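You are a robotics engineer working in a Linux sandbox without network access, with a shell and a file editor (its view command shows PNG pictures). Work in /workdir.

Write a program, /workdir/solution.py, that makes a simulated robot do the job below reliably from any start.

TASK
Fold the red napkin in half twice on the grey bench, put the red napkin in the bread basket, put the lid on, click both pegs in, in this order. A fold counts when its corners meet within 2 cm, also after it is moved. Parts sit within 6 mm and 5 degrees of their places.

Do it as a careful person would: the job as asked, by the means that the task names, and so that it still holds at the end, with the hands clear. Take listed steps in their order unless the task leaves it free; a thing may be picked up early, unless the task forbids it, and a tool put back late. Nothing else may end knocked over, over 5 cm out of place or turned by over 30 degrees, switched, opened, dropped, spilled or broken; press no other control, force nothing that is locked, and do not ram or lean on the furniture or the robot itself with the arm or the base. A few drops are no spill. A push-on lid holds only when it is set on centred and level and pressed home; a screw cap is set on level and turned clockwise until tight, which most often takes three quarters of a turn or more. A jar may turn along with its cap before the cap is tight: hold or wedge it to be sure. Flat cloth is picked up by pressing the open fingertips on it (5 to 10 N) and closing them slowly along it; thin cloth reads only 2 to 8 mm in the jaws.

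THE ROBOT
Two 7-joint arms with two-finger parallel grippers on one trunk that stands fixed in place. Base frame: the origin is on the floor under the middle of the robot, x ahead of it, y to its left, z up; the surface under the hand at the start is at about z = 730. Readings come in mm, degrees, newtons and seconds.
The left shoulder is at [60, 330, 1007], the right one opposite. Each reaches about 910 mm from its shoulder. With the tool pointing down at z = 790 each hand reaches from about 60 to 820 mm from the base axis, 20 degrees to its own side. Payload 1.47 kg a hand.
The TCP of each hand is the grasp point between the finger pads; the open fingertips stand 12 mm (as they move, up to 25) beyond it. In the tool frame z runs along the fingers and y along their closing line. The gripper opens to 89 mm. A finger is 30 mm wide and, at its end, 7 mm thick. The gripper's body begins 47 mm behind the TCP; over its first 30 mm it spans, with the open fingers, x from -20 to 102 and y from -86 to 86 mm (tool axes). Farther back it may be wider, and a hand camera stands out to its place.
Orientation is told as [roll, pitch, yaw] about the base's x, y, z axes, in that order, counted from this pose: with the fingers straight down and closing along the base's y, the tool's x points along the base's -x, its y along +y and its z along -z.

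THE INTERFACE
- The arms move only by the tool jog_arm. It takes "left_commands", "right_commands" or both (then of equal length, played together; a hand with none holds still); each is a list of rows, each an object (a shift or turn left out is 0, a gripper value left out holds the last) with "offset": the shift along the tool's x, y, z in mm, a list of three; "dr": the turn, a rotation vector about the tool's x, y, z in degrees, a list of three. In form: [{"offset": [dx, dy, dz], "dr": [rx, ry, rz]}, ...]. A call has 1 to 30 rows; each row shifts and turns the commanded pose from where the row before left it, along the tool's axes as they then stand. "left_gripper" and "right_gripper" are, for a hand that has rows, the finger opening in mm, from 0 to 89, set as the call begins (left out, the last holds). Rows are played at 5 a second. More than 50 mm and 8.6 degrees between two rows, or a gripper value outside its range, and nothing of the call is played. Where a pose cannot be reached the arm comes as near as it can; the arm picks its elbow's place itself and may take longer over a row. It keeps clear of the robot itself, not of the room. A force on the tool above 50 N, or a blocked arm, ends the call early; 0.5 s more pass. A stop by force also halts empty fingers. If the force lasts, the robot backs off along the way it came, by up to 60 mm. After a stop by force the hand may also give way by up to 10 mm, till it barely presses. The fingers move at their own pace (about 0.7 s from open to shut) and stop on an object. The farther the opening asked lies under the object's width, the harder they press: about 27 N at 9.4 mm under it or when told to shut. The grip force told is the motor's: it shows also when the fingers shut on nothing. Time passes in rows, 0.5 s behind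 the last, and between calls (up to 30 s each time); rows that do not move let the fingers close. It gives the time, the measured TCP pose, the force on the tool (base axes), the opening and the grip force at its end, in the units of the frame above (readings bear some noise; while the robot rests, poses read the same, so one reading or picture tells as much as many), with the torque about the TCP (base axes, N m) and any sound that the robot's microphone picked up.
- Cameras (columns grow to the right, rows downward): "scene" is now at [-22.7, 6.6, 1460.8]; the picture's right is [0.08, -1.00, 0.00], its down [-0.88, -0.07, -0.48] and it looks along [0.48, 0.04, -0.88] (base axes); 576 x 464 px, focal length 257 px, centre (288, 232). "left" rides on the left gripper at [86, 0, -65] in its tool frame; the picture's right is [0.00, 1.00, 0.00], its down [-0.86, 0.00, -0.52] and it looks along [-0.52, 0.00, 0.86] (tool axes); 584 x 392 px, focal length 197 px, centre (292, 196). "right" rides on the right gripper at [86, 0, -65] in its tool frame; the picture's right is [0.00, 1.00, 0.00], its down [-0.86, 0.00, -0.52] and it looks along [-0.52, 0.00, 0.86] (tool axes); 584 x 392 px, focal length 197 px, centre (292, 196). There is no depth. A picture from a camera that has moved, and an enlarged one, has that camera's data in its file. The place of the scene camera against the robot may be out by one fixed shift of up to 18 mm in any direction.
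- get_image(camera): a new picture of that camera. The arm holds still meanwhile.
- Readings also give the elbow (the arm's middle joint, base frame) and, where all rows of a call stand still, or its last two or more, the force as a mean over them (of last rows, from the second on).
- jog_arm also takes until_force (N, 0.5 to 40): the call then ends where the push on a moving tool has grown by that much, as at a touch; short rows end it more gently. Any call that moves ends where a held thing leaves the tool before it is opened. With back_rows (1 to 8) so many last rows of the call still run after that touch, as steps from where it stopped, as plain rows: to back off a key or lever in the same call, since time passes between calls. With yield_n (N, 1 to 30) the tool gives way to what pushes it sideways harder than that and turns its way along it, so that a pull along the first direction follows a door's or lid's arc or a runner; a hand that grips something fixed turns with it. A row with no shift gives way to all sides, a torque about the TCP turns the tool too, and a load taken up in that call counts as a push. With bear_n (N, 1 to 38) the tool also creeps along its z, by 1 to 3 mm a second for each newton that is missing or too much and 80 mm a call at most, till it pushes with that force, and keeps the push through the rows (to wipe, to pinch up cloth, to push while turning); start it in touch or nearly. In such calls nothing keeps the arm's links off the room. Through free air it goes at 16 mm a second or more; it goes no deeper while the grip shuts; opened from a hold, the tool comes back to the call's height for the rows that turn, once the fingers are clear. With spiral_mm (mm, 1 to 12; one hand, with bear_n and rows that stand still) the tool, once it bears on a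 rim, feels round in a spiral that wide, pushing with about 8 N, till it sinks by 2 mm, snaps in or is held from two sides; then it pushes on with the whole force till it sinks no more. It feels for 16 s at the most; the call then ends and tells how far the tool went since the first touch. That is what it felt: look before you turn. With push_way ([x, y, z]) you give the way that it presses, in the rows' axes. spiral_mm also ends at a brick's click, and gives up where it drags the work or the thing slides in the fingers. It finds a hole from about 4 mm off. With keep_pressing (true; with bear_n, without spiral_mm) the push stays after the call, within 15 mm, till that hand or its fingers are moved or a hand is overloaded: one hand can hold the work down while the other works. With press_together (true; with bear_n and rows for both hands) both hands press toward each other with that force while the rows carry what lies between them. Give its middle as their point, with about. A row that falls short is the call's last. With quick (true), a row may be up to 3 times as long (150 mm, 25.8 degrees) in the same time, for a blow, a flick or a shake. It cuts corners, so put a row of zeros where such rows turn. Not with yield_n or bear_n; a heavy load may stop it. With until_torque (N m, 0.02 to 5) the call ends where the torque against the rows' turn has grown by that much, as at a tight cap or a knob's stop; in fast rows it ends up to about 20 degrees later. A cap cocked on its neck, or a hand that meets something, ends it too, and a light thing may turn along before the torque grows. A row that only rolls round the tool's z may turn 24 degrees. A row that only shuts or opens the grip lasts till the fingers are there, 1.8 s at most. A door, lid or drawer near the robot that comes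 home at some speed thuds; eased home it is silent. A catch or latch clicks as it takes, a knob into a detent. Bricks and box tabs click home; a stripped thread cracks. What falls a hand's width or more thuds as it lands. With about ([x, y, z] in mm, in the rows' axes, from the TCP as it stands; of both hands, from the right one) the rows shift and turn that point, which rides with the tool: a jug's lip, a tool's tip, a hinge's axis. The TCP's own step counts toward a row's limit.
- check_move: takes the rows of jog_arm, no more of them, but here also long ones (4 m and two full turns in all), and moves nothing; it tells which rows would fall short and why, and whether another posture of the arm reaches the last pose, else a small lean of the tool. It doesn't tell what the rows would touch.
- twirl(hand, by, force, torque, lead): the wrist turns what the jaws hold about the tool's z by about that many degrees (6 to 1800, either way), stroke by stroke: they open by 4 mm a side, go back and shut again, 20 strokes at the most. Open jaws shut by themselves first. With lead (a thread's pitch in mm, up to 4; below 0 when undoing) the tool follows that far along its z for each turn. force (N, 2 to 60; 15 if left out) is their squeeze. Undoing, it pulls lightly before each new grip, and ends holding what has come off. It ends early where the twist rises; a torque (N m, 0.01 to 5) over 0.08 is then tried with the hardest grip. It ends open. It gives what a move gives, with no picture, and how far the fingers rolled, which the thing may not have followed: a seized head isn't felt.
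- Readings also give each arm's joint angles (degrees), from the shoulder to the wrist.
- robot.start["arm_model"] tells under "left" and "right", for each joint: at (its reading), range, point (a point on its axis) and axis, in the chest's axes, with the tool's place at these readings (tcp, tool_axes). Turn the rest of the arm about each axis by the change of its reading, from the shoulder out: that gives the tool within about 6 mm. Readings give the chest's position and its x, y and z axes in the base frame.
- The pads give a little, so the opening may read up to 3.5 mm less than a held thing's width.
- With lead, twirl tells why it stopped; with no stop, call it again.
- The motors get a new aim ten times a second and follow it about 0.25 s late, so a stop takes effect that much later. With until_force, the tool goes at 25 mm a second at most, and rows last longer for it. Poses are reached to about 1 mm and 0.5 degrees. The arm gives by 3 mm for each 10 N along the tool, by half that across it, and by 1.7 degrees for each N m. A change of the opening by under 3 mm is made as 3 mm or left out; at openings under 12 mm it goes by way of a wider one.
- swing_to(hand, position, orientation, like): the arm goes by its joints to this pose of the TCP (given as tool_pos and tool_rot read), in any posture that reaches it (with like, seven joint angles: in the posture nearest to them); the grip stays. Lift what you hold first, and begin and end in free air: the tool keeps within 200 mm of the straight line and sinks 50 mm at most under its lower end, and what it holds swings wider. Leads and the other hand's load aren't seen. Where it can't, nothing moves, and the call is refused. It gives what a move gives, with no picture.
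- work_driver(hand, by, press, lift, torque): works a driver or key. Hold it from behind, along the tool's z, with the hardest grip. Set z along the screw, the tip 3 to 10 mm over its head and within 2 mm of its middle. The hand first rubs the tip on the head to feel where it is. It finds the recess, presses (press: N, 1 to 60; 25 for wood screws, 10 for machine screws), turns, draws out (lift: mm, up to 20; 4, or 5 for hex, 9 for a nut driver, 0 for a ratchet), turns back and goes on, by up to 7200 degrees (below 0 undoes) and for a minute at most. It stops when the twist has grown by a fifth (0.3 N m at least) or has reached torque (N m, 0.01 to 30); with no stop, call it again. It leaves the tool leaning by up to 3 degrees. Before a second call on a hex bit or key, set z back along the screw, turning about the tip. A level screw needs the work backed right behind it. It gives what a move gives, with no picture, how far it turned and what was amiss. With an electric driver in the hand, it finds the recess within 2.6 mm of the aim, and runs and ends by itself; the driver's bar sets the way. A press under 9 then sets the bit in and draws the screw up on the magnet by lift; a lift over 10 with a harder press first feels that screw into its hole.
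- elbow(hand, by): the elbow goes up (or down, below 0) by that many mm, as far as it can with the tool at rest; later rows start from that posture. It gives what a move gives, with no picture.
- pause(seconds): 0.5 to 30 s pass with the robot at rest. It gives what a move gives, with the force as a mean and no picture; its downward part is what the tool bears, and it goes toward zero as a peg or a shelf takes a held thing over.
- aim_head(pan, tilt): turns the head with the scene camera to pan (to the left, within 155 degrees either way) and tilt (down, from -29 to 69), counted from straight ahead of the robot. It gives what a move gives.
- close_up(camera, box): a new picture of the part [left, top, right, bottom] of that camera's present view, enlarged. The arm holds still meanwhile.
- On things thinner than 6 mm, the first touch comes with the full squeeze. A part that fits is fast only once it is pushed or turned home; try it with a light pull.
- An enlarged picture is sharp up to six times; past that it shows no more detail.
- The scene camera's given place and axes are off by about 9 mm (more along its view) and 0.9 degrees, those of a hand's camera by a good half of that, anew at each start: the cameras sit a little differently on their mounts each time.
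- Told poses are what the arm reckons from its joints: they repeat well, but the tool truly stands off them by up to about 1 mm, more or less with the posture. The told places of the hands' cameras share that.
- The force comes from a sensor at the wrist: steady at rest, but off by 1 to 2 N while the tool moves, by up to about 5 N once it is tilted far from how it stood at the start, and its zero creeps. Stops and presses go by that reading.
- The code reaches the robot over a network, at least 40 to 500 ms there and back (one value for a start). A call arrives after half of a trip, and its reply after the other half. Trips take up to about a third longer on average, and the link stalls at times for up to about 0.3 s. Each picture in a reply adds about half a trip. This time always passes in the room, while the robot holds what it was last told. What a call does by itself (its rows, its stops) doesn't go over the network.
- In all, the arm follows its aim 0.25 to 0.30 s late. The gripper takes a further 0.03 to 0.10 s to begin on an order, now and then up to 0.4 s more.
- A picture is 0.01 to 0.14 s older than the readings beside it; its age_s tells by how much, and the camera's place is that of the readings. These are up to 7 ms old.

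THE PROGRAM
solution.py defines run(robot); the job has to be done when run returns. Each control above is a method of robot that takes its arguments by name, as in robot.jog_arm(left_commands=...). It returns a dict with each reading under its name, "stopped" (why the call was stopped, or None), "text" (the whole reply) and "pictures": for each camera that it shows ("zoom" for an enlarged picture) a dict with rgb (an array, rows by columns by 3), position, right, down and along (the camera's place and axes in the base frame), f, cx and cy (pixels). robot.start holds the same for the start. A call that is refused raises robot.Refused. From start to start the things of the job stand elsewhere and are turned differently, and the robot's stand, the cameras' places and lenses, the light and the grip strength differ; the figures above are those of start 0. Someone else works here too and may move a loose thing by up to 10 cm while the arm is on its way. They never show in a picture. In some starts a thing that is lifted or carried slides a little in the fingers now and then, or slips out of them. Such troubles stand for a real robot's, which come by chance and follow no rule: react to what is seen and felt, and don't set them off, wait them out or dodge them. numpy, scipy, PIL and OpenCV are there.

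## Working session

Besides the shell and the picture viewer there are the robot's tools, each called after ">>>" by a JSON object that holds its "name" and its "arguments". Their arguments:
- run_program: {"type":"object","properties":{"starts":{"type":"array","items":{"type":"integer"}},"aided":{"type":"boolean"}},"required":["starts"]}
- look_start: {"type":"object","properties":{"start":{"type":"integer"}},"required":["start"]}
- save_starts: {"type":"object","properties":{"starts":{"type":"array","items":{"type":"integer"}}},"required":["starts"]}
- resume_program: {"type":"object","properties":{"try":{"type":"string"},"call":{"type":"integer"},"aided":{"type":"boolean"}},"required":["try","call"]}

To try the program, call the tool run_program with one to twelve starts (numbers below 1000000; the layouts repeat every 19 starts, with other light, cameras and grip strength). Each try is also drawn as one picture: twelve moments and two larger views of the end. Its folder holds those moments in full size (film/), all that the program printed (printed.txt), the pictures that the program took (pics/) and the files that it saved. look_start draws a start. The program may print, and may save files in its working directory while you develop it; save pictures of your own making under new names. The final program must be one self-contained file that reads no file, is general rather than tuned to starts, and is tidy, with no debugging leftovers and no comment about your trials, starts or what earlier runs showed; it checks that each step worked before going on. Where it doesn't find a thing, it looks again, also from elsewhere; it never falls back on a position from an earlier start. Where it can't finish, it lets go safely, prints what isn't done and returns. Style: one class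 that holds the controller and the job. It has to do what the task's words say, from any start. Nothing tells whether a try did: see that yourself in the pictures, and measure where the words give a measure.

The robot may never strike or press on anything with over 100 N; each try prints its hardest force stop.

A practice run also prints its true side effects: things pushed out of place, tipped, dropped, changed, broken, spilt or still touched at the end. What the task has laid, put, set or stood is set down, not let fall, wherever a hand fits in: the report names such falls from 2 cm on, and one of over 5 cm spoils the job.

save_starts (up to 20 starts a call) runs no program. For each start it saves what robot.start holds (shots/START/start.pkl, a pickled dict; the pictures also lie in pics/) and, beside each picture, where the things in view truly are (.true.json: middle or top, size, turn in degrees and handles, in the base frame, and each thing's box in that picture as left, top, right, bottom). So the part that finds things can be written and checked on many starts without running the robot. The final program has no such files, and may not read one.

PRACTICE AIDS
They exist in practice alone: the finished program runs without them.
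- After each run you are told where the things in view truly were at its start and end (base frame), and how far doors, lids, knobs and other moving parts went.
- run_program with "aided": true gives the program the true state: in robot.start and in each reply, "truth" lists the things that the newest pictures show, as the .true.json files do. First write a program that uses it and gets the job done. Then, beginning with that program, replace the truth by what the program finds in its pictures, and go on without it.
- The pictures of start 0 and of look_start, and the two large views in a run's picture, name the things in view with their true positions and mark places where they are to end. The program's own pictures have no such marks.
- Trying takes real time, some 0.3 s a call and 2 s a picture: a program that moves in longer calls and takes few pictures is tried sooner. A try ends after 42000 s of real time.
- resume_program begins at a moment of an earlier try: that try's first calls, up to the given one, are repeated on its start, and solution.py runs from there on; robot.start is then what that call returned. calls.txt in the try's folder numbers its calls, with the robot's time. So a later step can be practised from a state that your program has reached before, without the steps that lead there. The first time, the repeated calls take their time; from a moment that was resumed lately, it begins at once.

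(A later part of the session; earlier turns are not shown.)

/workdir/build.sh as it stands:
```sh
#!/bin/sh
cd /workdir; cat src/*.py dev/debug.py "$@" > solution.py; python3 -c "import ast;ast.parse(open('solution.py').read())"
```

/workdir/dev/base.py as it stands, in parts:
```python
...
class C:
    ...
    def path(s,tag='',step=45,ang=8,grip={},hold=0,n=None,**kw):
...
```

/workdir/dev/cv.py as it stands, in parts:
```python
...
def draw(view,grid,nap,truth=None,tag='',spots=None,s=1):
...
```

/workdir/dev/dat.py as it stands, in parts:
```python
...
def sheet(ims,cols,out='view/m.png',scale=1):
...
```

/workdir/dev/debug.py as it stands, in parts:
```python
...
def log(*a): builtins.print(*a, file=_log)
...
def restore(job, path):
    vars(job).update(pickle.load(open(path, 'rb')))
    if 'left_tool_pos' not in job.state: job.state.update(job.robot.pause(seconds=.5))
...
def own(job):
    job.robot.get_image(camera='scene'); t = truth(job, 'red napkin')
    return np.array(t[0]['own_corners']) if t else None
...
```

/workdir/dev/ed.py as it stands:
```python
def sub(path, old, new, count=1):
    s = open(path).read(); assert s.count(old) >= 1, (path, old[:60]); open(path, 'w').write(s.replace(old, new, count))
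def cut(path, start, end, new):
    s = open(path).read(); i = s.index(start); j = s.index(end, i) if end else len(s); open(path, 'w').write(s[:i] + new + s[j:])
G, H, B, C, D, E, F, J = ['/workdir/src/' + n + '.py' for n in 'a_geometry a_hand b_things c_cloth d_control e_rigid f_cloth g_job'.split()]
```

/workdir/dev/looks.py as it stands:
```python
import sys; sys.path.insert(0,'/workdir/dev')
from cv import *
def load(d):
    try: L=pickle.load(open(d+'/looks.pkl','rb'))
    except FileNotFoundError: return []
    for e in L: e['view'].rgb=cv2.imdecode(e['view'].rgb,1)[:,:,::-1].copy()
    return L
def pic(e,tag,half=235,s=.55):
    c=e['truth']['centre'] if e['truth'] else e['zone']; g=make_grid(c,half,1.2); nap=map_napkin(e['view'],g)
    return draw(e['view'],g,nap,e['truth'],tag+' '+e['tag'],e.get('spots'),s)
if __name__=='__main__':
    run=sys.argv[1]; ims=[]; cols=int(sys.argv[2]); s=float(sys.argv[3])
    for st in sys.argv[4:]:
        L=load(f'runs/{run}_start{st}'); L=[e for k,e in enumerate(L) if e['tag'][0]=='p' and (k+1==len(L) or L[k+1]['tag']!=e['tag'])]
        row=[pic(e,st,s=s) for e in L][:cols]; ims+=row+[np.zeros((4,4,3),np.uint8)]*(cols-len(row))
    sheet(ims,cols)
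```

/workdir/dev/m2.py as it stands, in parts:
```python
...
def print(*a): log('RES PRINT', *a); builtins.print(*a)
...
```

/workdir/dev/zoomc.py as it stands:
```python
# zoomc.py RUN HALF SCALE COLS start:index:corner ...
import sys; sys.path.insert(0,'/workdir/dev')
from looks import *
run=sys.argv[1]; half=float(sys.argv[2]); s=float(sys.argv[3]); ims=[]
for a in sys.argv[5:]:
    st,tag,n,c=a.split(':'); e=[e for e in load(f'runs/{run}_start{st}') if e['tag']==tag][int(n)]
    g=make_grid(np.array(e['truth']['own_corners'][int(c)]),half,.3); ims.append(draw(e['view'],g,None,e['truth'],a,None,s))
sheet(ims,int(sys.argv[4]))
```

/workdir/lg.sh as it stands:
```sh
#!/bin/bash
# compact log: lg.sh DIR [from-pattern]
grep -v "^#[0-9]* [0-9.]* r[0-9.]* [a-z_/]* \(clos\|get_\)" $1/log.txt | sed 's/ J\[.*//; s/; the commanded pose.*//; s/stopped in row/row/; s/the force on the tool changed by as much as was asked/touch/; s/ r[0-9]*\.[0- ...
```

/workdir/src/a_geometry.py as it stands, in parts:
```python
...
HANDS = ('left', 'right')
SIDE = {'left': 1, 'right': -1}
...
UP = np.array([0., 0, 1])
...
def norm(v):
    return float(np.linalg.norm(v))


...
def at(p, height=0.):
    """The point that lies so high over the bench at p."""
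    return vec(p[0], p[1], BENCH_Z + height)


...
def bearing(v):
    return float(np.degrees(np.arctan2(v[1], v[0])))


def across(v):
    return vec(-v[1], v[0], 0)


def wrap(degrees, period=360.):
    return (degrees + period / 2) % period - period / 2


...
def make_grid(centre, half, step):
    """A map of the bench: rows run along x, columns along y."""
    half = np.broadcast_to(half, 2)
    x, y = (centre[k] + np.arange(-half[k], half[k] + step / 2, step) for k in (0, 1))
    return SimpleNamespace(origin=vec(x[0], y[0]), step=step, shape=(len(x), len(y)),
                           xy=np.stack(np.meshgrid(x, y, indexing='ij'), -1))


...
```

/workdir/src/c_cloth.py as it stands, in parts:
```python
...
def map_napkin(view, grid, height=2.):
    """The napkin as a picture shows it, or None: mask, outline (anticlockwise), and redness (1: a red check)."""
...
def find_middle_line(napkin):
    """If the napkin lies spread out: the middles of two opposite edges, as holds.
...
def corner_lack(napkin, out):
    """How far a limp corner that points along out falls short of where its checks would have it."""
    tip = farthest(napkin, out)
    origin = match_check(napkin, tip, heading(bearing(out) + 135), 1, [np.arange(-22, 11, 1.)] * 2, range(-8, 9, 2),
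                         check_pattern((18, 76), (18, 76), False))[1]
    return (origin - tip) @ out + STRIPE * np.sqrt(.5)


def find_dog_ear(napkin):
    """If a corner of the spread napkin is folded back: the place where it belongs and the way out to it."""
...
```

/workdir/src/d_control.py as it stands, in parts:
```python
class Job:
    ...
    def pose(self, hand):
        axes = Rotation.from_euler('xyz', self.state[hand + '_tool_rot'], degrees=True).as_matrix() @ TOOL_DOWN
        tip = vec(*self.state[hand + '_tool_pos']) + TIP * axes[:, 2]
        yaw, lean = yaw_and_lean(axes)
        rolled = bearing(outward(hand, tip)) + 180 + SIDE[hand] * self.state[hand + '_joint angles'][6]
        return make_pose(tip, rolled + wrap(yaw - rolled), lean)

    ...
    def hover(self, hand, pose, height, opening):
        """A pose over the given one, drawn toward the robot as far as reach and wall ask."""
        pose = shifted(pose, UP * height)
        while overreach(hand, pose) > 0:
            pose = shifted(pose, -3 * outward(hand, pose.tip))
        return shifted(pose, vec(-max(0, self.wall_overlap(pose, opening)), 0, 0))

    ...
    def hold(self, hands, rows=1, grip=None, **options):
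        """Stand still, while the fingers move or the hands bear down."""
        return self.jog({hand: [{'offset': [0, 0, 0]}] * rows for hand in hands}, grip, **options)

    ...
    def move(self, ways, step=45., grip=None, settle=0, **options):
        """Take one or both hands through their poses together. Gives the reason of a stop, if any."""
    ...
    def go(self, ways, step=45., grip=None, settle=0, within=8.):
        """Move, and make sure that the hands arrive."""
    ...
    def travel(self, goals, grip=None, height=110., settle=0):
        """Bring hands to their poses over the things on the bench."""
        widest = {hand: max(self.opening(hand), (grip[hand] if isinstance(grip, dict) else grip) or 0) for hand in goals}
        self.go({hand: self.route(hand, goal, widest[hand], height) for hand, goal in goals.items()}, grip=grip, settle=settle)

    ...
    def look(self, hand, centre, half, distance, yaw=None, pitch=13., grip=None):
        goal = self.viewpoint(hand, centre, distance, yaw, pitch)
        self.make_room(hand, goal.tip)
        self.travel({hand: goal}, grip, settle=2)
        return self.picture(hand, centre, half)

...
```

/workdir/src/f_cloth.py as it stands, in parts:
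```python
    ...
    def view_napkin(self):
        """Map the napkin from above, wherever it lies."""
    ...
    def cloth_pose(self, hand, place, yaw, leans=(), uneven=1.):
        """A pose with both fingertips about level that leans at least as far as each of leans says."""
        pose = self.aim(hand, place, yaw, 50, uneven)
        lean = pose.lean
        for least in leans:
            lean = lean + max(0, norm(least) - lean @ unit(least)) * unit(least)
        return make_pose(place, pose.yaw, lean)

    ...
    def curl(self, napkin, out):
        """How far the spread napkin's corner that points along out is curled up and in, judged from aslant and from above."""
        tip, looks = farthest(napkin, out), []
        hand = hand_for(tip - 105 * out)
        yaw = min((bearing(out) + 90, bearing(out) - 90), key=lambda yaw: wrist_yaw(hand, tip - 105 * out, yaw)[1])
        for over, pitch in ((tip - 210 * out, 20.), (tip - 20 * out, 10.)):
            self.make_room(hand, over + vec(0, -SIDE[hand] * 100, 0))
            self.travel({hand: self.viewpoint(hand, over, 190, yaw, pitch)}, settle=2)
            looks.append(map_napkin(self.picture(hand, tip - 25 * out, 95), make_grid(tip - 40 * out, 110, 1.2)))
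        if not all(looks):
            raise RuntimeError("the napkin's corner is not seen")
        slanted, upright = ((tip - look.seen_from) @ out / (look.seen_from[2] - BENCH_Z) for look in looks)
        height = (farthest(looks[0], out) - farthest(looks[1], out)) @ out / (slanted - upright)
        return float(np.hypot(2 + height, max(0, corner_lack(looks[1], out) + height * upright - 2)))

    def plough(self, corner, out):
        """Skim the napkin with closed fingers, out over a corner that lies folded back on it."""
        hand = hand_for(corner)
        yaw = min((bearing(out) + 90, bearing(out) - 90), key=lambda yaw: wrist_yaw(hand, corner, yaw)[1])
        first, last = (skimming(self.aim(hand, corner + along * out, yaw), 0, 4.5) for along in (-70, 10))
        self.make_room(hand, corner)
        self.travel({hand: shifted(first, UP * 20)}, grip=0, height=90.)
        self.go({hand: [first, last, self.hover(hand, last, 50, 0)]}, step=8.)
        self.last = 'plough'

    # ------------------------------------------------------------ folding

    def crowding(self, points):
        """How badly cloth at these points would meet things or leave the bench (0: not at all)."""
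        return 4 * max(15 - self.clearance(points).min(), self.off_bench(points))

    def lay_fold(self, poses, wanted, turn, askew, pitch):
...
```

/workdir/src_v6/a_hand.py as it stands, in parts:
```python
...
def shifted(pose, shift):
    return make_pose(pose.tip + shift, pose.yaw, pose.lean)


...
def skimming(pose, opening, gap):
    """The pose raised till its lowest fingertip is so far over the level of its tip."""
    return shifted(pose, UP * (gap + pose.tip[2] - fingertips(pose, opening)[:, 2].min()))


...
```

```bash
cd /workdir; cat > dev/t6.py <<'EOF'
import sys; sys.path.insert(0,'/workdir/dev')
from looks import *
for d in sorted(glob.glob(f'runs/{sys.argv[1]}_*')):
    out=[]
    for e in load(d):
        if e['tag'][0]!='p' or not e['truth'] or e['truth']['lies_open']<.9: continue
        g=make_grid(at(e['truth']['centre']),(290,250),1.2); nap=map_napkin(e['view'],g)
        if find_middle_line(nap): out.append(e['tag']+':flat'); continue
        ear=find_dog_ear(nap); Q=np.array(e['truth']['own_corners'])
        if ear is None: out.append(e['tag']+':-(%.2f)'%(nap.area/340**2)); continue
        k=int(np.argmax(Q@ear[1])); out.append('%s:c%d d%d z%d'%(e['tag'],k,norm((Q[k]-ear[0])[:2]),Q[k,2]-730))
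    print(d.split('start')[-1],' | '.join(out))
EOF
python3 dev/t6.py 112; python3 dev/zoomc.py 112 50 1.0 4 39:p3s:0:1 39:p4s:0:1 39:p6s:0:1 39:p8s:0:1 40:p4s:0:3 40:p5s:0:3 40:p6s:0:3 40:p7s:0:3
```

```text
39 p2:c0 d9 z1 | p2s:flat | p3:c1 d41 z14 | p3s:c1 d41 z14 | p4:c3 d14 z6 | p4s:c1 d43 z15 | p5:c3 d18 z4 | p5s:c1 d42 z14 | p6:c0 d12 z4 | p6s:c1 d44 z16 | p7:c3 d18 z5 | p7s:c1 d41 z15 | p8:c0 d15 z1 | p8s:c1 d45 z15 | p9:c3 d22 z1 | p9s:c1 d42 z15 | p10:c0 d14 z3 | p10s:c1 d45 z16 | p11:c3 d18 z6 | p11s:c1 d41 z15 | p12:c0 d16 z3 | p12s:c1 d45 z16 | p13:c3 d18 z8 | p13s:c1 d40 z15 | p14:c0 d12 z3 | p14s:c1 d46 z16
40 p2:c1 d30 z1 | p2s:flat | p4:c1 d11 z1 | p4s:c3 d42 z1 | p5:c0 d10 z2 | p5s:c3 d46 z1 | p6:c1 d11 z1 | p6s:c3 d44 z1 | p7:c0 d17 z2 | p7s:c3 d45 z1 | p8:c3 d37 z1 | p8s:c3 d41 z1
41 p2:c0 d6 z3 | p2s:-(1.00) | p3:c2 d12 z1 | p3s:flat | p3:c1 d11 z1 | p3s:c1 d13 z1 | p4:flat | p5:flat
42 
43 p2:c1 d19 z1 | p2s:flat
44 p2:c0 d5 z1 | p2s:flat
45 p2:flat | p3:flat
47 p3s:flat | p4:c1 d16 z15 | p4s:flat | p5:c1 d22 z7 | p5s:flat
48 p1s:flat | p7:-(0.95) | p7s:c3 d65 z1
49 p3:c2 d11 z1 | p3s:flat | p4:flat
50 p3:c2 d11 z1 | p3s:c3 d13 z1
51 p2:c0 d10 z1 | p2s:flat | p3:flat | p2s:flat
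```

View /workdir/view/m.png

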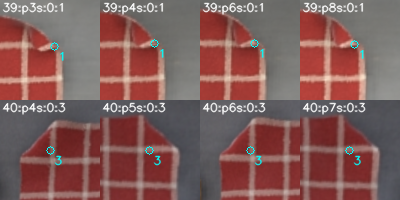

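```bash
cd /workdir; cat > /tmp/e3.py <<'EOF'
import sys; sys.path.insert(0,'/workdir/dev')
from ed import *
sub(F, "        return float(np.hypot(2 + height, max(0, corner_lack(looks[1], out) + height * upright - 2)))", '''        lack = max(0, corner_lack(looks[1], out) + height * upright - 2)
        return float(np.hypot(2 + height, lack) + max(0, lack - 2 - height))''')
EOF
python3 /tmp/e3.py; cat > dev/p1.py <<'EOF'
def corner_log(job, tag, k, out):
    Q = own(job); others = [(k + 1) % 4, (k + 3) % 4]; ideal = Q[others].sum(0) - Q[(k + 2) % 4]
    d = Q[k] - ideal; log('RES', tag, 'corner off', int(d @ out), int(d @ across(out)), 'z', Q[k, 2] - 730, 'centre', Q[others].mean(0).round())
def main(job):
    global JOB
    JOB = job; restore(job, '../112_start39/state_flat79.pkl'); job.last = None
    for n in range(2):
        nap = job.view_napkin(); ear = find_dog_ear(nap); log('RES ear', ear, bool(find_middle_line(nap)))
        if not ear: break
        corner_log(job, 'before', 1, ear[1]); job.plough(*ear); corner_log(job, 'after', 1, ear[1]); out = ear[1]
    nap = job.view_napkin(); log('RES flat', bool(find_middle_line(nap))); job.curl(nap, out); job.curl(nap, -out)
EOF
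./build.sh dev/m2.py dev/p1.py
```

```text
(no output)
```

>>> {"name": "resume_program", "arguments": {"try": "112_start39", "call": 103, "aided": true}}

```text
start 39: the program ran to its end; ended at 278 s after 26 calls; force stops 0; side effects: none; picture: runs/113_start39/film.png
truly, at the start (base frame, mm): red napkin middle [487.0, -15.0, 752.0], its own corners [[581.0, 15.0, 745.0], [512.0, -66.0, 731.0], [494.0, -62.0, 778.0], [433.0, 114.0, 731.0]], 26% lying open; grey bench top [525.0, 40.0, 730.0], turned -90.0 degrees; bread basket top [464.0, -425.0, 734.0], turned -170.0 degrees; bread basket middle [464.0, -425.0, 757.0], turned -170.0 degrees; woven basket lid middle [439.0, 481.0, 757.0], turned -178.0 degrees; red lid peg middle [617.0, 142.0, 740.0], turned 132.0 degrees; red lid peg middle [373.0, 201.0, 740.0], turned 159.0 degrees
truly, at the end (base frame, mm): red napkin middle [525.0, -74.0, 731.0], its own corners [[358.0, -255.0, 731.0], [671.0, -233.0, 736.0], [689.0, 100.0, 740.0], [348.0, 90.0, 736.0]], 98% lying open; grey bench top [525.0, 40.0, 730.0], turned -90.0 degrees; bread basket top [464.0, -425.0, 734.0], turned -170.0 degrees; bread basket middle [464.0, -425.0, 757.0], turned -170.0 degrees; woven basket lid middle [439.0, 481.0, 757.0], turned -178.0 degrees; red lid peg middle [667.0, 247.0, 740.0], turned -91.0 degrees; red lid peg middle [373.0, 253.0, 741.0], turned -92.0 degrees
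```

```bash
cd /workdir; grep RES runs/113_start39/log.txt | cut -c1-220; ./lg.sh runs/113_start39 200 | grep plough
```

```text
RES p2s call 2 t 218 sides 308 331 341 343 diag 485 449 open 1.0 top 17.0
RES ear (array([ 630. , -171.9,  730. ]), array([ 0.7, -0.7,  0. ])) False
RES before corner off -33 -14 z 14.0 centre [449.  -7. 736.]
RES PLOUGH
RES after corner off -30 -11 z 9.0 centre [486. -42. 736.]
RES p2g call 9 t 236 sides 312 332 342 344 diag 484 456 open 0.99 top 22.0
RES ear (array([ 666.7, -207.4,  730. ]), array([ 0.7, -0.7,  0. ])) False
RES before corner off -30 -11 z 9.0 centre [486. -42. 736.]
RES PLOUGH
RES after corner off -28 -10 z 6.0 centre [524. -78. 736.]
RES p2g call 16 t 255 sides 313 333 341 345 diag 485 456 open 0.98 top 19.0
RES flat False
RES curl call 21 t 266 sides 313 333 341 345 diag 485 456 open 0.98 top 19.0
RES === curl c1 true 6.0 seen 30 dir -43
RES curl call 26 t 278 sides 313 333 341 345 diag 485 456 open 0.98 top 19.0
RES === curl c3 true 6.0 seen 6 dir 137
#4 221.4 plough/make_room/rest/travel left=14 l [ 399.1 440.1 1008.6] y-90 F[0.1, 0.3, 0.0] o0.0/21
#5 226.2 plough/travel right=21 rightG=0.0 r [ 580.3 -123.9 755.6] y-133 F[-0.3, 0.3, -0.1] o0.0/23
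#6 231.0 plough right=21 r [ 636.5 -178.8 784.7] y-133 F[-0.2, 0.0, -0.1] o0.0/24
#11 240.2 plough/make_room/rest/travel left=14 l [ 401.3 439.9 1009.1] y-90 F[0.3, 0.2, 0.2] o0.0/21
#12 245.1 plough/travel right=21 rightG=0.0 r [ 615. -159.2 753.9] y-133 F[-0.3, 0.0, 0.2] o0.0/23
#13 249.7 plough right=20 r [ 673.1 -214.5 784. ] y-133 F[-0.1, -0.1, 0.0] o0.0/23
```

```bash
cd /workdir; python3 - <<'EOF'
import sys; sys.path.insert(0,'/workdir/dev')
from looks import *
L=load('runs/113_start39'); ims=[]
for e in L:
    g=make_grid(np.array([675,-235,730.]),70,.35); ims.append(draw(e['view'],g,None,e['truth'],e['tag'],None,1.0))
sheet(ims[:4],4)
EOF
```

```text
(no output)
```

View /workdir/view/m.png

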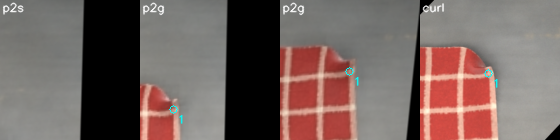

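```bash
cd /workdir; cat > /tmp/e4.py <<'EOF'
import sys; sys.path.insert(0,'/workdir/dev')
from ed import *
cut(F, "    def plough(self, corner, out):", "    # ------------------------------------------------------------ folding", '''    def plough(self, corner, out):
        """Hold the napkin down with one hand, and wipe out over a corner that lies folded back with the other."""
        hand, other = HANDS if out[1] > 0 else HANDS[::-1]
        square = 180 + SIDE[hand] * 90
        yaw = square + wrap(bearing(out) + 90 - square, 180)
        first, last = (skimming(self.cloth_pose(hand, corner + along * out, yaw), 0, 3) for along in (-75, 6))
        anchor = skimming(self.cloth_pose(other, corner - 290 * out, square + 180), 0, 4)
        self.travel({hand: shifted(first, UP * 20), other: shifted(anchor, UP * 20)}, grip=0, height=90.)
        self.go({hand: first, other: anchor}, step=8.)
        self.hold([other], 4, bear_n=14, keep_pressing=True)
        self.hold([hand], 3, bear_n=3)
        self.move({hand: shifted(last, UP * (self.pose(hand).tip[2] - first.tip[2]))}, step=7., bear_n=3)
        self.go({hand: self.hover(hand, self.pose(hand), 50, 0) for hand in HANDS}, within=25.)
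        self.last = 'plough'

''')
EOF
python3 /tmp/e4.py; ./build.sh dev/m2.py dev/p1.py
```

```text
(no output)
```

>>> {"name": "resume_program", "arguments": {"try": "112_start39", "call": 103, "aided": true}}

```text
start 39: the program ran to its end; ended at 271 s after 32 calls; force stops 0; side effects: none; picture: runs/114_start39/film.png
truly, at the start (base frame, mm): red napkin middle [487.0, -15.0, 752.0], its own corners [[581.0, 15.0, 745.0], [512.0, -66.0, 731.0], [494.0, -62.0, 778.0], [433.0, 114.0, 731.0]], 26% lying open; grey bench top [525.0, 40.0, 730.0], turned -90.0 degrees; bread basket top [464.0, -425.0, 734.0], turned -170.0 degrees; bread basket middle [464.0, -425.0, 757.0], turned -170.0 degrees; woven basket lid middle [439.0, 481.0, 757.0], turned -178.0 degrees; red lid peg middle [617.0, 142.0, 740.0], turned 132.0 degrees; red lid peg middle [373.0, 201.0, 740.0], turned 159.0 degrees
truly, at the end (base frame, mm): red napkin middle [534.0, -79.0, 731.0], its own corners [[382.0, -251.0, 731.0], [681.0, -238.0, 741.0], [690.0, 81.0, 740.0], [353.0, 87.0, 737.0]], 92% lying open; grey bench top [525.0, 40.0, 730.0], turned -90.0 degrees; bread basket top [464.0, -425.0, 734.0], turned -170.0 degrees; bread basket middle [464.0, -425.0, 757.0], turned -170.0 degrees; woven basket lid middle [439.0, 481.0, 757.0], turned -178.0 degrees; red lid peg middle [667.0, 247.0, 740.0], turned -91.0 degrees; red lid peg middle [373.0, 253.0, 741.0], turned -92.0 degrees
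```

```bash
cd /workdir; grep RES runs/114_start39/log.txt | cut -c1-220; ./lg.sh runs/114_start39 260 | grep plough
```

```text
RES p2s call 2 t 218 sides 308 331 341 343 diag 485 449 open 1.0 top 17.0
RES ear (array([ 629.5, -171.8,  730. ]), array([ 0.7, -0.7,  0. ])) False
RES before corner off -33 -14 z 14.0 centre [449.  -7. 736.]
RES PLOUGH
RES after corner off -42 -14 z 13.0 centre [496. -47. 736.]
RES p2g call 12 t 233 sides 297 320 338 339 diag 453 461 open 0.93 top 24.0
RES ear (array([ 671.5, -205.8,  730. ]), array([ 0.7, -0.7,  0. ])) False
RES before corner off -42 -14 z 13.0 centre [496. -47. 736.]
RES PLOUGH
RES after corner off -40 -11 z 11.0 centre [536. -85. 736.]
RES p2g call 22 t 248 sides 299 319 337 339 diag 452 461 open 0.92 top 23.0
RES flat False
RES curl call 27 t 259 sides 299 319 337 339 diag 452 461 open 0.92 top 23.0
RES === curl c1 true 11.0 seen 32 dir -42
RES curl call 32 t 271 sides 299 319 337 339 diag 452 461 open 0.92 top 23.0
RES === curl c3 true 7.0 seen 6 dir 138
#4 221.2 plough/travel right=13 left=13 rightG=0.0 leftG=0.0 l [417.9 24.6 754.4] y-90 F[0.5, 0.2, 0.3] o0.0/21 r [ 575.3 -119.5 754.6] y47 F[0.4, 0.1, 0.5] o0.0/22
#5 222.4 plough right=3 left=3 l [417.3 26.3 733.4] y-90 F[-0.1, 0.4, -0.1] o0.0/21 r [ 574.4 -121.1 732.6] y47 F[0.0, -0.3, 0.1] o0.0/23
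#6 223.8 plough/hold left=4 bear_n=14 keep_pressing=True l [419. 24.8 730.7] y-90 F[-1.5, 2.6, 14.3][-0.02, 0.1, 0.01] o0.0/21
#7 225.0 plough/hold right=3 bear_n=3 r [ 574.3 -120.8 731.1] y47 F[-0.9, -0.6, 3.8][-0.02, 0.05, 0.01] o0.0/22
#8 228.1 plough right=12 bear_n=3 r [ 631.1 -172.1 731.6] y48 F[-5.3, 4.9, 4.4][0.15, 0.09, -0.01] o0.0/23
#9 229.2 plough left=2 right=2 l [417.6 26.1 772.5] y-90 F[0.2, 0.3, 0.0] o0.0/21 r [ 633.6 -177. 780.8] y47 F[0.2, 0.1, 0.0] o0.0/23
#14 236.2 plough/travel right=12 left=12 rightG=0.0 leftG=0.0 l [457.6 -11.9 754.3] y-90 F[-0.1, 0.4, 0.0] o0.0/21 r [ 617.9 -155.8 753.1] y47 F[0.2, 0.1, 0.9] o0.0/23
#15 237.5 plough right=3 left=3 l [457.7 -9.9 733.3] y-90 F[0.1, 0.5, -0.2] o0.0/21 r [ 615.2 -155.4 732.6] y48 F[-0.3, 0.0, 0.0] o0.0/23
#16 238.9 plough/hold left=4 bear_n=14 keep_pressing=True l [459.9 -11.3 730.9] y-90 F[-3.6, 3.2, 15.4][0.0, 0.15, 0.01] o0.0/21
#17 240.1 plough/hold right=3 bear_n=3 r [ 615.6 -155.3 731.5] y48 F[-1.8, -0.8, 4.9][0.04, -0.02, 0.01] o0.0/23
#18 243.1 plough right=12 bear_n=3 r [ 673.4 -206.1 731.6] y48 F[-5.1, 4.5, 4.4][0.15, 0.08, 0.02] o0.0/22
#19 244.3 plough left=2 right=2 l [458.5 -9.4 771.8] y-90 F[-0.1, 0.2, 0.1] o0.0/21 r [ 675.2 -210.5 780.6] y48 F[-0.2, -0.2, 0.5] o0.0/23
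```

```bash
cd /workdir; cat > /tmp/e5.py <<'EOF'
import sys; sys.path.insert(0,'/workdir/dev')
from ed import *
cut(F, "    def plough(self, corner, out):", "    # ------------------------------------------------------------ folding", '''    def plough(self, corner, out):
        """Hold the napkin down with one hand, and with the other, leant like a wedge, turn out a corner that lies folded back."""
        hand, other = HANDS if out[1] > 0 else HANDS[::-1]
        square = 180 + SIDE[hand] * 90
        yaw = square + wrap(bearing(out) + 90 - square, 180)
        first, last = (skimming(self.cloth_pose(hand, corner + along * out, yaw, [35 * out]), 0, 4) for along in (-70, 8))
        anchor = skimming(self.cloth_pose(other, corner - 330 * out, square + 180, [15 * out]), 0, 4)
        self.travel({hand: shifted(first, UP * 20), other: shifted(anchor, UP * 20)}, grip=0, height=90.)
        self.go({hand: first, other: anchor}, step=8.)
        self.hold([other], 4, bear_n=20, keep_pressing=True)
        self.move({hand: last}, step=7.)
        self.go({hand: self.hover(hand, self.pose(hand), 50, 0) for hand in HANDS}, within=25.)
        self.last = 'plough'

''')
EOF
python3 /tmp/e5.py; cat > dev/p1.py <<'EOF'
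def corner_log(job, tag, k, out):
    Q = own(job); others = [(k + 1) % 4, (k + 3) % 4]; ideal = Q[others].sum(0) - Q[(k + 2) % 4]
    d = Q[k] - ideal; log('RES', tag, 'corner off', int(d @ out), int(d @ across(out)), 'z', Q[k, 2] - 730, 'centre', Q[others].mean(0).round())
def shot(job, ear):
    v = job.look('right', ear[0] - 30 * ear[1], 60, 150); cv2.imwrite('shot_%02d.png' % job.robot.n, v.rgb[:, :, ::-1])
def main(job):
    global JOB
    JOB = job; restore(job, '../112_start39/state_flat79.pkl'); job.last = None
    for n in range(2):
        nap = job.view_napkin(); ear = find_dog_ear(nap); log('RES ear', ear, bool(find_middle_line(nap)))
        if not ear: break
        if not n: shot(job, ear)
        corner_log(job, 'before', 1, ear[1]); job.plough(*ear); corner_log(job, 'after', 1, ear[1]); out = ear[1]; shot(job, ear)
EOF
./build.sh dev/m2.py dev/p1.py
```

```text
(no output)
```

>>> {"name": "resume_program", "arguments": {"try": "112_start39", "call": 103, "aided": true}}

```text
start 39: the program ran to its end; ended at 246 s after 17 calls; force stops 0; side effects: none; picture: runs/115_start39/film.png
truly, at the start (base frame, mm): red napkin middle [487.0, -15.0, 752.0], its own corners [[581.0, 15.0, 745.0], [512.0, -66.0, 731.0], [494.0, -62.0, 778.0], [433.0, 114.0, 731.0]], 26% lying open; grey bench top [525.0, 40.0, 730.0], turned -90.0 degrees; bread basket top [464.0, -425.0, 734.0], turned -170.0 degrees; bread basket middle [464.0, -425.0, 757.0], turned -170.0 degrees; woven basket lid middle [439.0, 481.0, 757.0], turned -178.0 degrees; red lid peg middle [617.0, 142.0, 740.0], turned 132.0 degrees; red lid peg middle [373.0, 201.0, 740.0], turned 159.0 degrees
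truly, at the end (base frame, mm): red napkin middle [459.0, -10.0, 731.0], its own corners [[305.0, -192.0, 731.0], [615.0, -161.0, 738.0], [619.0, 158.0, 740.0], [277.0, 151.0, 736.0]], 96% lying open; grey bench top [525.0, 40.0, 730.0], turned -90.0 degrees; bread basket top [464.0, -425.0, 734.0], turned -170.0 degrees; bread basket middle [464.0, -425.0, 757.0], turned -170.0 degrees; woven basket lid middle [439.0, 481.0, 757.0], turned -178.0 degrees; red lid peg middle [667.0, 247.0, 740.0], turned -91.0 degrees; red lid peg middle [373.0, 253.0, 741.0], turned -92.0 degrees
```

```bash
cd /workdir; grep RES runs/115_start39/log.txt | cut -c1-220; ./lg.sh runs/115_start39 260 | grep plough; python3 -c "
import cv2,glob,numpy as np
cv2.imwrite('view/m.png',np.hstack([cv2.resize(cv2.imread(f),None,fx=.7,fy=.7) for f in sorted(glob.glob('runs/115_start39/shot*.png'))]))"
```

```text
RES p2s call 2 t 218 sides 308 331 341 343 diag 485 449 open 1.0 top 17.0
RES ear (array([ 630.1, -171.9,  730. ]), array([ 0.7, -0.7,  0. ])) False
RES before corner off -33 -14 z 14.0 centre [449.  -7. 736.]
RES PLOUGH
RES after corner off -39 -4 z 8.0 centre [462. -17. 736.]
RES p2g call 17 t 246 sides 311 319 342 344 diag 470 459 open 0.96 top 11.0
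RES ear None False
#7 228.7 plough/travel right=14 left=14 rightG=0.0 leftG=0.0 l [387.9 52.2 758.6] y-90 l[ 11. -10.] F[-0.2, 1.0, -0.2] o0.0/21 r [ 579.2 -124.5 757.8] y47 l[ 26. -24.] F[0.1, 1.1, -0.6] o0.0/22
#8 229.9 plough right=3 left=3 l [387.8 52.9 738.2] y-90 l[ 11. -10.] F[0.4, 0.5, -0.1] o0.0/21 r [ 578.2 -124.5 738.2] y47 l[ 26. -24.] F[0.2, 0.9, -0.5] o0.0/23
#9 231.3 plough/hold left=4 bear_n=20 keep_pressing=True l [392.4 49.5 734. ] y-90 l[ 12. -10.] F[-4.0, 5.1, 21.7][0.26, 0.18, 0.0] o0.0/22
#10 234.3 plough right=12 r [ 636.6 -175.9 737. ] y47 l[ 25. -23.] F[-0.3, 0.7, -1.1] o0.0/23
#11 235.3 plough left=2 right=2 l [390.2 51.7 775.9] y-90 l[ 11. -10.] F[0.4, 0.8, 0.2] o0.0/21 r [ 636.8 -176.9 786.9] y47 l[ 25. -23.] F[-0.3, 0.4, -0.8] o0.0/23
```

View /workdir/view/m.png

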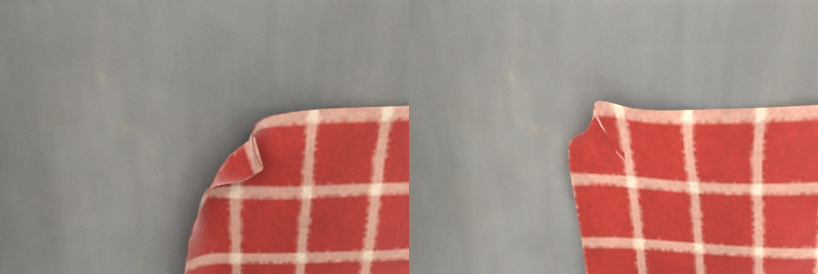

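```bash
cd /workdir; ./build.sh dev/m2.py; cp -r src src_v7
```

```text
(no output)
```

>>> {"name": "run_program", "arguments": {"starts": [54,55,56,58,59,60,61,62,63,64,65,66], "aided": true}}

```text
start 54: the program ran to its end; ended at 714 s after 329 calls; force stops 1, the hardest at 50 N; side effects: none; picture: runs/116_start54/film.png
truly, at the start (base frame, mm): red napkin middle [526.0, -12.0, 750.0], its own corners [[620.0, 35.0, 731.0], [551.0, -68.0, 731.0], [546.0, -139.0, 735.0], [436.0, 107.0, 731.0]], 30% lying open; grey bench top [575.0, -10.0, 730.0], turned -90.0 degrees; bread basket top [500.0, -342.0, 734.0], turned 170.0 degrees; bread basket middle [500.0, -342.0, 757.0], turned 170.0 degrees; woven basket lid middle [471.0, 366.0, 757.0], turned -93.0 degrees; red lid peg middle [775.0, 201.0, 740.0], turned -22.0 degrees; red lid peg middle [703.0, -76.0, 740.0], turned -146.0 degrees
truly, at the end (base frame, mm): red napkin middle [629.0, -33.0, 736.0], its own corners [[720.0, 161.0, 732.0], [725.0, -176.0, 738.0], [729.0, -175.0, 736.0], [534.0, -55.0, 732.0]], 50% lying open; grey bench top [575.0, -10.0, 730.0], turned -90.0 degrees; bread basket top [506.0, -341.0, 734.0], turned 167.0 degrees; bread basket middle [506.0, -341.0, 757.0], turned 167.0 degrees; woven basket lid middle [471.0, 366.0, 757.0], turned -93.0 degrees; red lid peg middle [721.0, 259.0, 741.0], turned 138.0 degrees; red lid peg middle [700.0, -248.0, 741.0], turned 91.0 degrees
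Trying again: not all layers of the napkin were caught
Trying again: not all layers of the napkin were caught
Trying again: the ridge in the napkin was missed
ERR

start 55: the program ran to its end; ended at 1121 s after 482 calls; force stops 0; side effects: none; picture: runs/116_start55/film.png
truly, at the start (base frame, mm): red napkin middle [376.0, -6.0, 752.0], its own corners [[478.0, 29.0, 731.0], [400.0, -66.0, 731.0], [357.0, -136.0, 739.0], [320.0, 113.0, 731.0]], 31% lying open; grey bench top [475.0, 40.0, 730.0], turned -90.0 degrees; bread basket top [362.0, -408.0, 734.0], turned -171.0 degrees; bread basket middle [362.0, -408.0, 757.0], turned -171.0 degrees; woven basket lid middle [366.0, 447.0, 757.0], turned 164.0 degrees; red lid peg middle [592.0, 142.0, 740.0], turned 101.0 degrees; red lid peg middle [273.0, 206.0, 740.0], turned 124.0 degrees
truly, at the end (base frame, mm): red napkin middle [368.0, -416.0, 739.0], its own corners [[430.0, -317.0, 735.0], [441.0, -347.0, 743.0], [442.0, -336.0, 745.0], [434.0, -322.0, 750.0]], 26% lying open; grey bench top [475.0, 40.0, 730.0], turned -90.0 degrees; bread basket middle [364.0, -406.0, 757.0], turned -171.0 degrees; woven basket lid middle [364.0, -406.0, 792.0], turned -171.0 degrees; red lid peg middle [340.0, -263.0, 774.0], turned -92.0 degrees; red lid peg middle [387.0, -549.0, 774.0], turned -179.0 degrees
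Trying again: the lid does not sink onto the basket
Trying again: the lid does not sink onto the basket
Trying again: something slipped out of a hand
The job is done.

start 56: the program ran to its end; ended at 920 s after 428 calls; force stops 2, the hardest at 50 N; side effects: none; picture: runs/116_start56/film.png
truly, at the start (base frame, mm): red napkin middle [536.0, -35.0, 752.0], its own corners [[640.0, 11.0, 731.0], [572.0, -97.0, 731.0], [568.0, -71.0, 767.0], [435.0, 71.0, 731.0]], 27% lying open; grey bench top [575.0, -10.0, 730.0], turned -90.0 degrees; bread basket top [506.0, -443.0, 734.0], turned -178.0 degrees; bread basket middle [506.0, -443.0, 757.0], turned -178.0 degrees; woven basket lid middle [447.0, 371.0, 757.0], turned -179.0 degrees; red lid peg middle [590.0, 162.0, 740.0], turned 31.0 degrees; red lid peg middle [780.0, 7.0, 740.0], turned -125.0 degrees
truly, at the end (base frame, mm): red napkin middle [633.0, -40.0, 741.0], its own corners [[597.0, -100.0, 731.0], [707.0, 55.0, 731.0], [705.0, 51.0, 731.0], [648.0, -35.0, 731.0]], 22% lying open; grey bench top [575.0, -10.0, 730.0], turned -90.0 degrees; bread basket top [506.0, -443.0, 734.0], turned -178.0 degrees; bread basket middle [506.0, -443.0, 757.0], turned -178.0 degrees; woven basket lid middle [447.0, 371.0, 757.0], turned -179.0 degrees; red lid peg middle [714.0, 237.0, 741.0], turned 136.0 degrees; red lid peg middle [711.0, 305.0, 740.0], turned -90.0 degrees
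truly, parts that move: second right window handle turns from 0 (shut) to 90 (open) degrees: 0 at the start, 0 to 0 on the way, 0 at the end; second left window handle turns from 0 (shut) to 90 (open) degrees: 0 at the start, 0 to 0 on the way, 0 at the end
Trying again: a hand does not get to its place
Trying again: it found no way there; nothing moved
Trying again: not all layers of the napkin were caught
Trying again: not all layers of the napkin were caught
ERR

start 58: the program ran to its end; ended at 680 s after 292 calls; force stops 1, the hardest at 50 N; side effects: none; picture: runs/116_start58/film.png
truly, at the start (base frame, mm): red napkin middle [487.0, -15.0, 752.0], its own corners [[581.0, 15.0, 745.0], [512.0, -66.0, 731.0], [494.0, -62.0, 778.0], [433.0, 114.0, 731.0]], 26% lying open; grey bench top [525.0, 40.0, 730.0], turned -90.0 degrees; bread basket top [464.0, -425.0, 734.0], turned -170.0 degrees; bread basket middle [464.0, -425.0, 757.0], turned -170.0 degrees; woven basket lid middle [439.0, 481.0, 757.0], turned -178.0 degrees; red lid peg middle [617.0, 142.0, 740.0], turned 132.0 degrees; red lid peg middle [373.0, 201.0, 740.0], turned 159.0 degrees
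truly, at the end (base frame, mm): red napkin middle [429.0, -22.0, 731.0], its own corners [[601.0, -198.0, 731.0], [602.0, 146.0, 737.0], [274.0, 153.0, 731.0], [270.0, -171.0, 750.0]], 98% lying open; grey bench top [525.0, 40.0, 730.0], turned -90.0 degrees; bread basket top [464.0, -425.0, 734.0], turned -170.0 degrees; bread basket middle [464.0, -425.0, 757.0], turned -170.0 degrees; woven basket lid middle [439.0, 481.0, 757.0], turned -178.0 degrees; red lid peg middle [671.0, 259.0, 741.0], turned 91.0 degrees; red lid peg middle [371.0, 256.0, 741.0], turned -92.0 degrees
Trying again: the ridge in the napkin was missed
ERR

start 59: the program ran to its end; ended at 713 s after 328 calls; force stops 0; side effects: none; picture: runs/116_start59/film.png
truly, at the start (base frame, mm): red napkin middle [526.0, -34.0, 748.0], its own corners [[641.0, 12.0, 734.0], [553.0, -87.0, 731.0], [552.0, -162.0, 749.0], [427.0, 89.0, 731.0]], 32% lying open; bread basket top [602.0, -346.0, 734.0], turned -153.0 degrees; bread basket middle [602.0, -346.0, 757.0], turned -153.0 degrees; woven basket lid middle [458.0, 342.0, 757.0], turned 16.0 degrees; red lid peg middle [607.0, 93.0, 740.0], turned 148.0 degrees; red lid peg middle [692.0, 43.0, 740.0], turned -157.0 degrees
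truly, at the end (base frame, mm): red napkin middle [490.0, 1.0, 731.0], its own corners [[324.0, 171.0, 731.0], [336.0, -153.0, 748.0], [606.0, -172.0, 731.0], [601.0, 172.0, 732.0]], 90% lying open; grey bench top [575.0, -10.0, 730.0], turned -90.0 degrees; bread basket middle [602.0, -346.0, 757.0], turned -153.0 degrees; woven basket lid middle [458.0, 369.0, 757.0], turned 16.0 degrees; red lid peg middle [717.0, 246.0, 741.0], turned -91.0 degrees; red lid peg middle [706.0, 306.0, 741.0], turned -92.0 degrees
ERR

start 60: the program ran to its end; ended at 926 s after 432 calls; force stops 1, the hardest at 50 N; side effects: none; picture: runs/116_start60/film.png
truly, at the start (base frame, mm): red napkin middle [404.0, 1.0, 751.0], its own corners [[472.0, 85.0, 732.0], [430.0, -34.0, 730.0], [445.0, -37.0, 731.0], [356.0, 54.0, 731.0]], 20% lying open; grey bench top [475.0, -10.0, 730.0], turned -90.0 degrees; bread basket top [458.0, -444.0, 734.0], turned 134.0 degrees; bread basket middle [458.0, -444.0, 757.0], turned 134.0 degrees; woven basket lid middle [377.0, 337.0, 757.0], turned -94.0 degrees; red lid peg middle [705.0, 162.0, 740.0], turned 73.0 degrees; red lid peg middle [691.0, 292.0, 740.0], turned 101.0 degrees
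truly, at the end (base frame, mm): red napkin middle [442.0, -459.0, 741.0], its own corners [[554.0, -474.0, 735.0], [548.0, -458.0, 735.0], [548.0, -472.0, 735.0], [545.0, -489.0, 736.0]], 24% lying open; grey bench top [475.0, -10.0, 730.0], turned -90.0 degrees; bread basket middle [457.0, -444.0, 757.0], turned 134.0 degrees; woven basket lid middle [457.0, -444.0, 792.0], turned -45.0 degrees; red lid peg middle [561.0, -343.0, 774.0], turned -156.0 degrees; red lid peg middle [354.0, -546.0, 776.0], turned 148.0 degrees
Trying again: the peg was missed
Trying again: the lid does not sink onto the basket
Trying again: something slipped out of a hand
Trying again: something slipped out of a hand
The job is done.

start 61: the program ran to its end; ended at 634 s after 293 calls; force stops 0; side effects: none; picture: runs/116_start61/film.png
truly, at the start (base frame, mm): red napkin middle [526.0, 38.0, 750.0], its own corners [[620.0, 85.0, 731.0], [551.0, -18.0, 731.0], [546.0, -89.0, 735.0], [436.0, 157.0, 731.0]], 30% lying open; grey bench top [575.0, 40.0, 730.0], turned -90.0 degrees; bread basket top [597.0, -228.0, 734.0], turned -92.0 degrees; bread basket middle [597.0, -228.0, 757.0], turned -92.0 degrees; woven basket lid middle [470.0, 400.0, 757.0], turned -95.0 degrees; red lid peg middle [524.0, 177.0, 740.0], turned -141.0 degrees; red lid peg middle [602.0, 145.0, 740.0], turned 126.0 degrees
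truly, at the end (base frame, mm): red napkin middle [463.0, 121.0, 741.0], its own corners [[400.0, -41.0, 731.0], [501.0, 113.0, 730.0], [356.0, 191.0, 731.0], [405.0, 264.0, 731.0]], 33% lying open; grey bench top [575.0, 40.0, 730.0], turned -90.0 degrees; bread basket top [597.0, -228.0, 734.0], turned -92.0 degrees; bread basket middle [597.0, -228.0, 757.0], turned -92.0 degrees; woven basket lid middle [431.0, 441.0, 757.0], turned -94.0 degrees; red lid peg middle [739.0, 314.0, 741.0], turned -92.0 degrees; red lid peg middle [665.0, 385.0, 741.0], turned 91.0 degrees
truly, parts that move: second right window handle turns from 0 (shut) to 90 (open) degrees: 0 at the start, 0 to 0 on the way, 0 at the end; second left window handle turns from 0 (shut) to 90 (open) degrees: 0 at the start, 0 to 0 on the way, 0 at the end
Trying again: not all layers of the napkin were caught
Trying again: not all layers of the napkin were caught
Trying again: not all layers of the napkin were caught
ERR

start 62: the program ran to its end; ended at 763 s after 304 calls; force stops 0; side effects: none; picture: runs/116_start62/film.png
truly, at the start (base frame, mm): red napkin middle [521.0, -2.0, 752.0], its own corners [[640.0, 37.0, 731.0], [553.0, -67.0, 731.0], [514.0, -139.0, 731.0], [433.0, 129.0, 731.0]], 32% lying open; grey bench top [625.0, -10.0, 730.0], turned -90.0 degrees; bread basket top [653.0, -404.0, 734.0], turned -131.0 degrees; bread basket middle [653.0, -404.0, 757.0], turned -131.0 degrees; woven basket lid middle [503.0, 380.0, 757.0], turned -88.0 degrees; red lid peg middle [751.0, 239.0, 740.0], turned -43.0 degrees; red lid peg middle [724.0, 111.0, 740.0], turned -176.0 degrees
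truly, at the end (base frame, mm): red napkin middle [534.0, 14.0, 738.0], its own corners [[451.0, 161.0, 739.0], [440.0, 142.0, 751.0], [469.0, -167.0, 731.0], [638.0, -44.0, 749.0]], 44% lying open; grey bench top [625.0, -10.0, 730.0], turned -90.0 degrees; bread basket top [653.0, -404.0, 734.0], turned -131.0 degrees; bread basket middle [653.0, -404.0, 757.0], turned -131.0 degrees; woven basket lid middle [503.0, 380.0, 757.0], turned -88.0 degrees; red lid peg middle [751.0, 239.0, 740.0], turned -43.0 degrees
truly, parts that move: second right window handle turns from 0 (shut) to 90 (open) degrees: 0 at the start, 0 to 0 on the way, 0 at the end; second left window handle turns from 0 (shut) to 90 (open) degrees: 0 at the start, 0 to 0 on the way, 0 at the end
Trying again: the napkin was not caught
ERR

start 63: the program ran to its end; ended at 1043 s after 430 calls; force stops 0; side effects: none; picture: runs/116_start63/film.png
truly, at the start (base frame, mm): red napkin middle [458.0, 160.0, 755.0], its own corners [[562.0, 191.0, 732.0], [476.0, 106.0, 730.0], [470.0, 123.0, 753.0], [383.0, 271.0, 731.0]], 27% lying open; grey bench top [475.0, 140.0, 730.0], turned -90.0 degrees; bread basket top [446.0, -278.0, 734.0], turned 143.0 degrees; bread basket middle [446.0, -278.0, 757.0], turned 143.0 degrees; woven basket lid middle [339.0, 449.0, 757.0], turned 6.0 degrees; red lid peg middle [582.0, 475.0, 740.0], turned 138.0 degrees; red lid peg middle [682.0, 176.0, 740.0], turned -163.0 degrees
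truly, at the end (base frame, mm): red napkin middle [445.0, -280.0, 738.0], its own corners [[557.0, -257.0, 735.0], [554.0, -267.0, 746.0], [558.0, -274.0, 745.0], [552.0, -269.0, 745.0]], 26% lying open; grey bench top [475.0, 140.0, 730.0], turned -90.0 degrees; bread basket middle [445.0, -277.0, 757.0], turned 143.0 degrees; woven basket lid middle [446.0, -277.0, 792.0], turned -38.0 degrees; red lid peg middle [357.0, -392.0, 775.0], turned 133.0 degrees; red lid peg middle [534.0, -162.0, 774.0], turned -17.0 degrees
Trying again: not all layers of the napkin were caught
Trying again: the knob was missed
The job is done.

start 64: the program ran to its end; ended at 630 s after 270 calls; force stops 3, the hardest at 50 N; side effects: none; picture: runs/116_start64/film.png
truly, at the start (base frame, mm): red napkin middle [433.0, 115.0, 750.0], its own corners [[538.0, 172.0, 735.0], [468.0, 65.0, 731.0], [461.0, 59.0, 758.0], [303.0, 228.0, 731.0]], 31% lying open; grey bench top [525.0, 140.0, 730.0], turned -90.0 degrees; bread basket top [569.0, -302.0, 734.0], turned -31.0 degrees; bread basket middle [569.0, -302.0, 757.0], turned -31.0 degrees; woven basket lid middle [418.0, 485.0, 757.0], turned 6.0 degrees; red lid peg middle [606.0, 456.0, 740.0], turned 66.0 degrees; red lid peg middle [791.0, 424.0, 740.0], turned -79.0 degrees
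truly, at the end (base frame, mm): red napkin middle [451.0, 42.0, 731.0], its own corners [[273.0, 209.0, 731.0], [287.0, -134.0, 732.0], [620.0, -126.0, 733.0], [610.0, 205.0, 744.0]], 100% lying open; grey bench top [525.0, 140.0, 730.0], turned -90.0 degrees; bread basket top [569.0, -302.0, 734.0], turned -31.0 degrees; bread basket middle [569.0, -302.0, 757.0], turned -31.0 degrees; woven basket lid middle [418.0, 485.0, 757.0], turned 6.0 degrees; red lid peg middle [606.0, 456.0, 740.0], turned 66.0 degrees; red lid peg middle [791.0, 424.0, 740.0], turned -79.0 degrees
truly, parts that move: second right window handle turns from 0 (shut) to 90 (open) degrees: 0 at the start, 0 to 0 on the way, 0 at the end; second left window handle turns from 0 (shut) to 90 (open) degrees: 0 at the start, 0 to 0 on the way, 0 at the end
ERR

start 65: the program ran to its end; ended at 615 s after 251 calls; force stops 0; side effects: none; picture: runs/116_start65/film.png
truly, at the start (base frame, mm): red napkin middle [694.0, -37.0, 753.0], its own corners [[778.0, 8.0, 731.0], [728.0, -110.0, 731.0], [712.0, -175.0, 731.0], [622.0, 50.0, 731.0]], 30% lying open; grey bench top [725.0, -60.0, 730.0], turned -90.0 degrees; bread basket top [651.0, -429.0, 734.0], turned -115.0 degrees; bread basket middle [651.0, -429.0, 757.0], turned -115.0 degrees; woven basket lid middle [683.0, 369.0, 757.0], turned 31.0 degrees; red lid peg middle [723.0, 25.0, 740.0], turned -171.0 degrees; red lid peg middle [647.0, 99.0, 740.0], turned 36.0 degrees
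truly, at the end (base frame, mm): red napkin middle [569.0, -41.0, 733.0], its own corners [[730.0, 127.0, 736.0], [423.0, 109.0, 730.0], [454.0, -208.0, 736.0], [723.0, -205.0, 734.0]], 85% lying open; grey bench top [725.0, -60.0, 730.0], turned -90.0 degrees; bread basket top [651.0, -429.0, 734.0], turned -115.0 degrees; bread basket middle [651.0, -429.0, 757.0], turned -115.0 degrees; woven basket lid middle [683.0, 369.0, 757.0], turned 31.0 degrees; red lid peg middle [512.0, -552.0, 741.0], turned 135.0 degrees; red lid peg middle [574.0, 197.0, 741.0], turned 136.0 degrees
truly, parts that move: second right window handle turns from 0 (shut) to 90 (open) degrees: 0 at the start, 0 to 0 on the way, 0 at the end; second left window handle turns from 0 (shut) to 90 (open) degrees: 0 at the start, 0 to 0 on the way, 0 at the end
ERR

start 66: the program ran to its end; ended at 630 s after 259 calls; force stops 0; side effects: none; picture: runs/116_start66/film.png
truly, at the start (base frame, mm): red napkin middle [446.0, 128.0, 751.0], its own corners [[553.0, 190.0, 738.0], [494.0, 74.0, 731.0], [505.0, 88.0, 750.0], [309.0, 195.0, 731.0]], 28% lying open; grey bench top [475.0, 140.0, 730.0], turned -90.0 degrees; bread basket top [379.0, -209.0, 734.0], turned -9.0 degrees; bread basket middle [379.0, -209.0, 757.0], turned -9.0 degrees; woven basket lid middle [397.0, 599.0, 757.0], turned -107.0 degrees; red lid peg middle [365.0, 352.0, 740.0], turned 22.0 degrees; red lid peg middle [260.0, 217.0, 740.0], turned 82.0 degrees
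truly, at the end (base frame, mm): red napkin middle [402.0, 154.0, 732.0], its own corners [[584.0, -9.0, 737.0], [557.0, 323.0, 731.0], [230.0, 309.0, 745.0], [241.0, -11.0, 732.0]], 96% lying open; grey bench top [475.0, 140.0, 730.0], turned -90.0 degrees; bread basket top [379.0, -209.0, 734.0], turned -9.0 degrees; bread basket middle [379.0, -209.0, 757.0], turned -9.0 degrees; woven basket lid middle [397.0, 599.0, 757.0], turned -107.0 degrees; red lid peg middle [365.0, 393.0, 741.0], turned -136.0 degrees; red lid peg middle [279.0, 392.0, 741.0], turned -91.0 degrees
ERR
```

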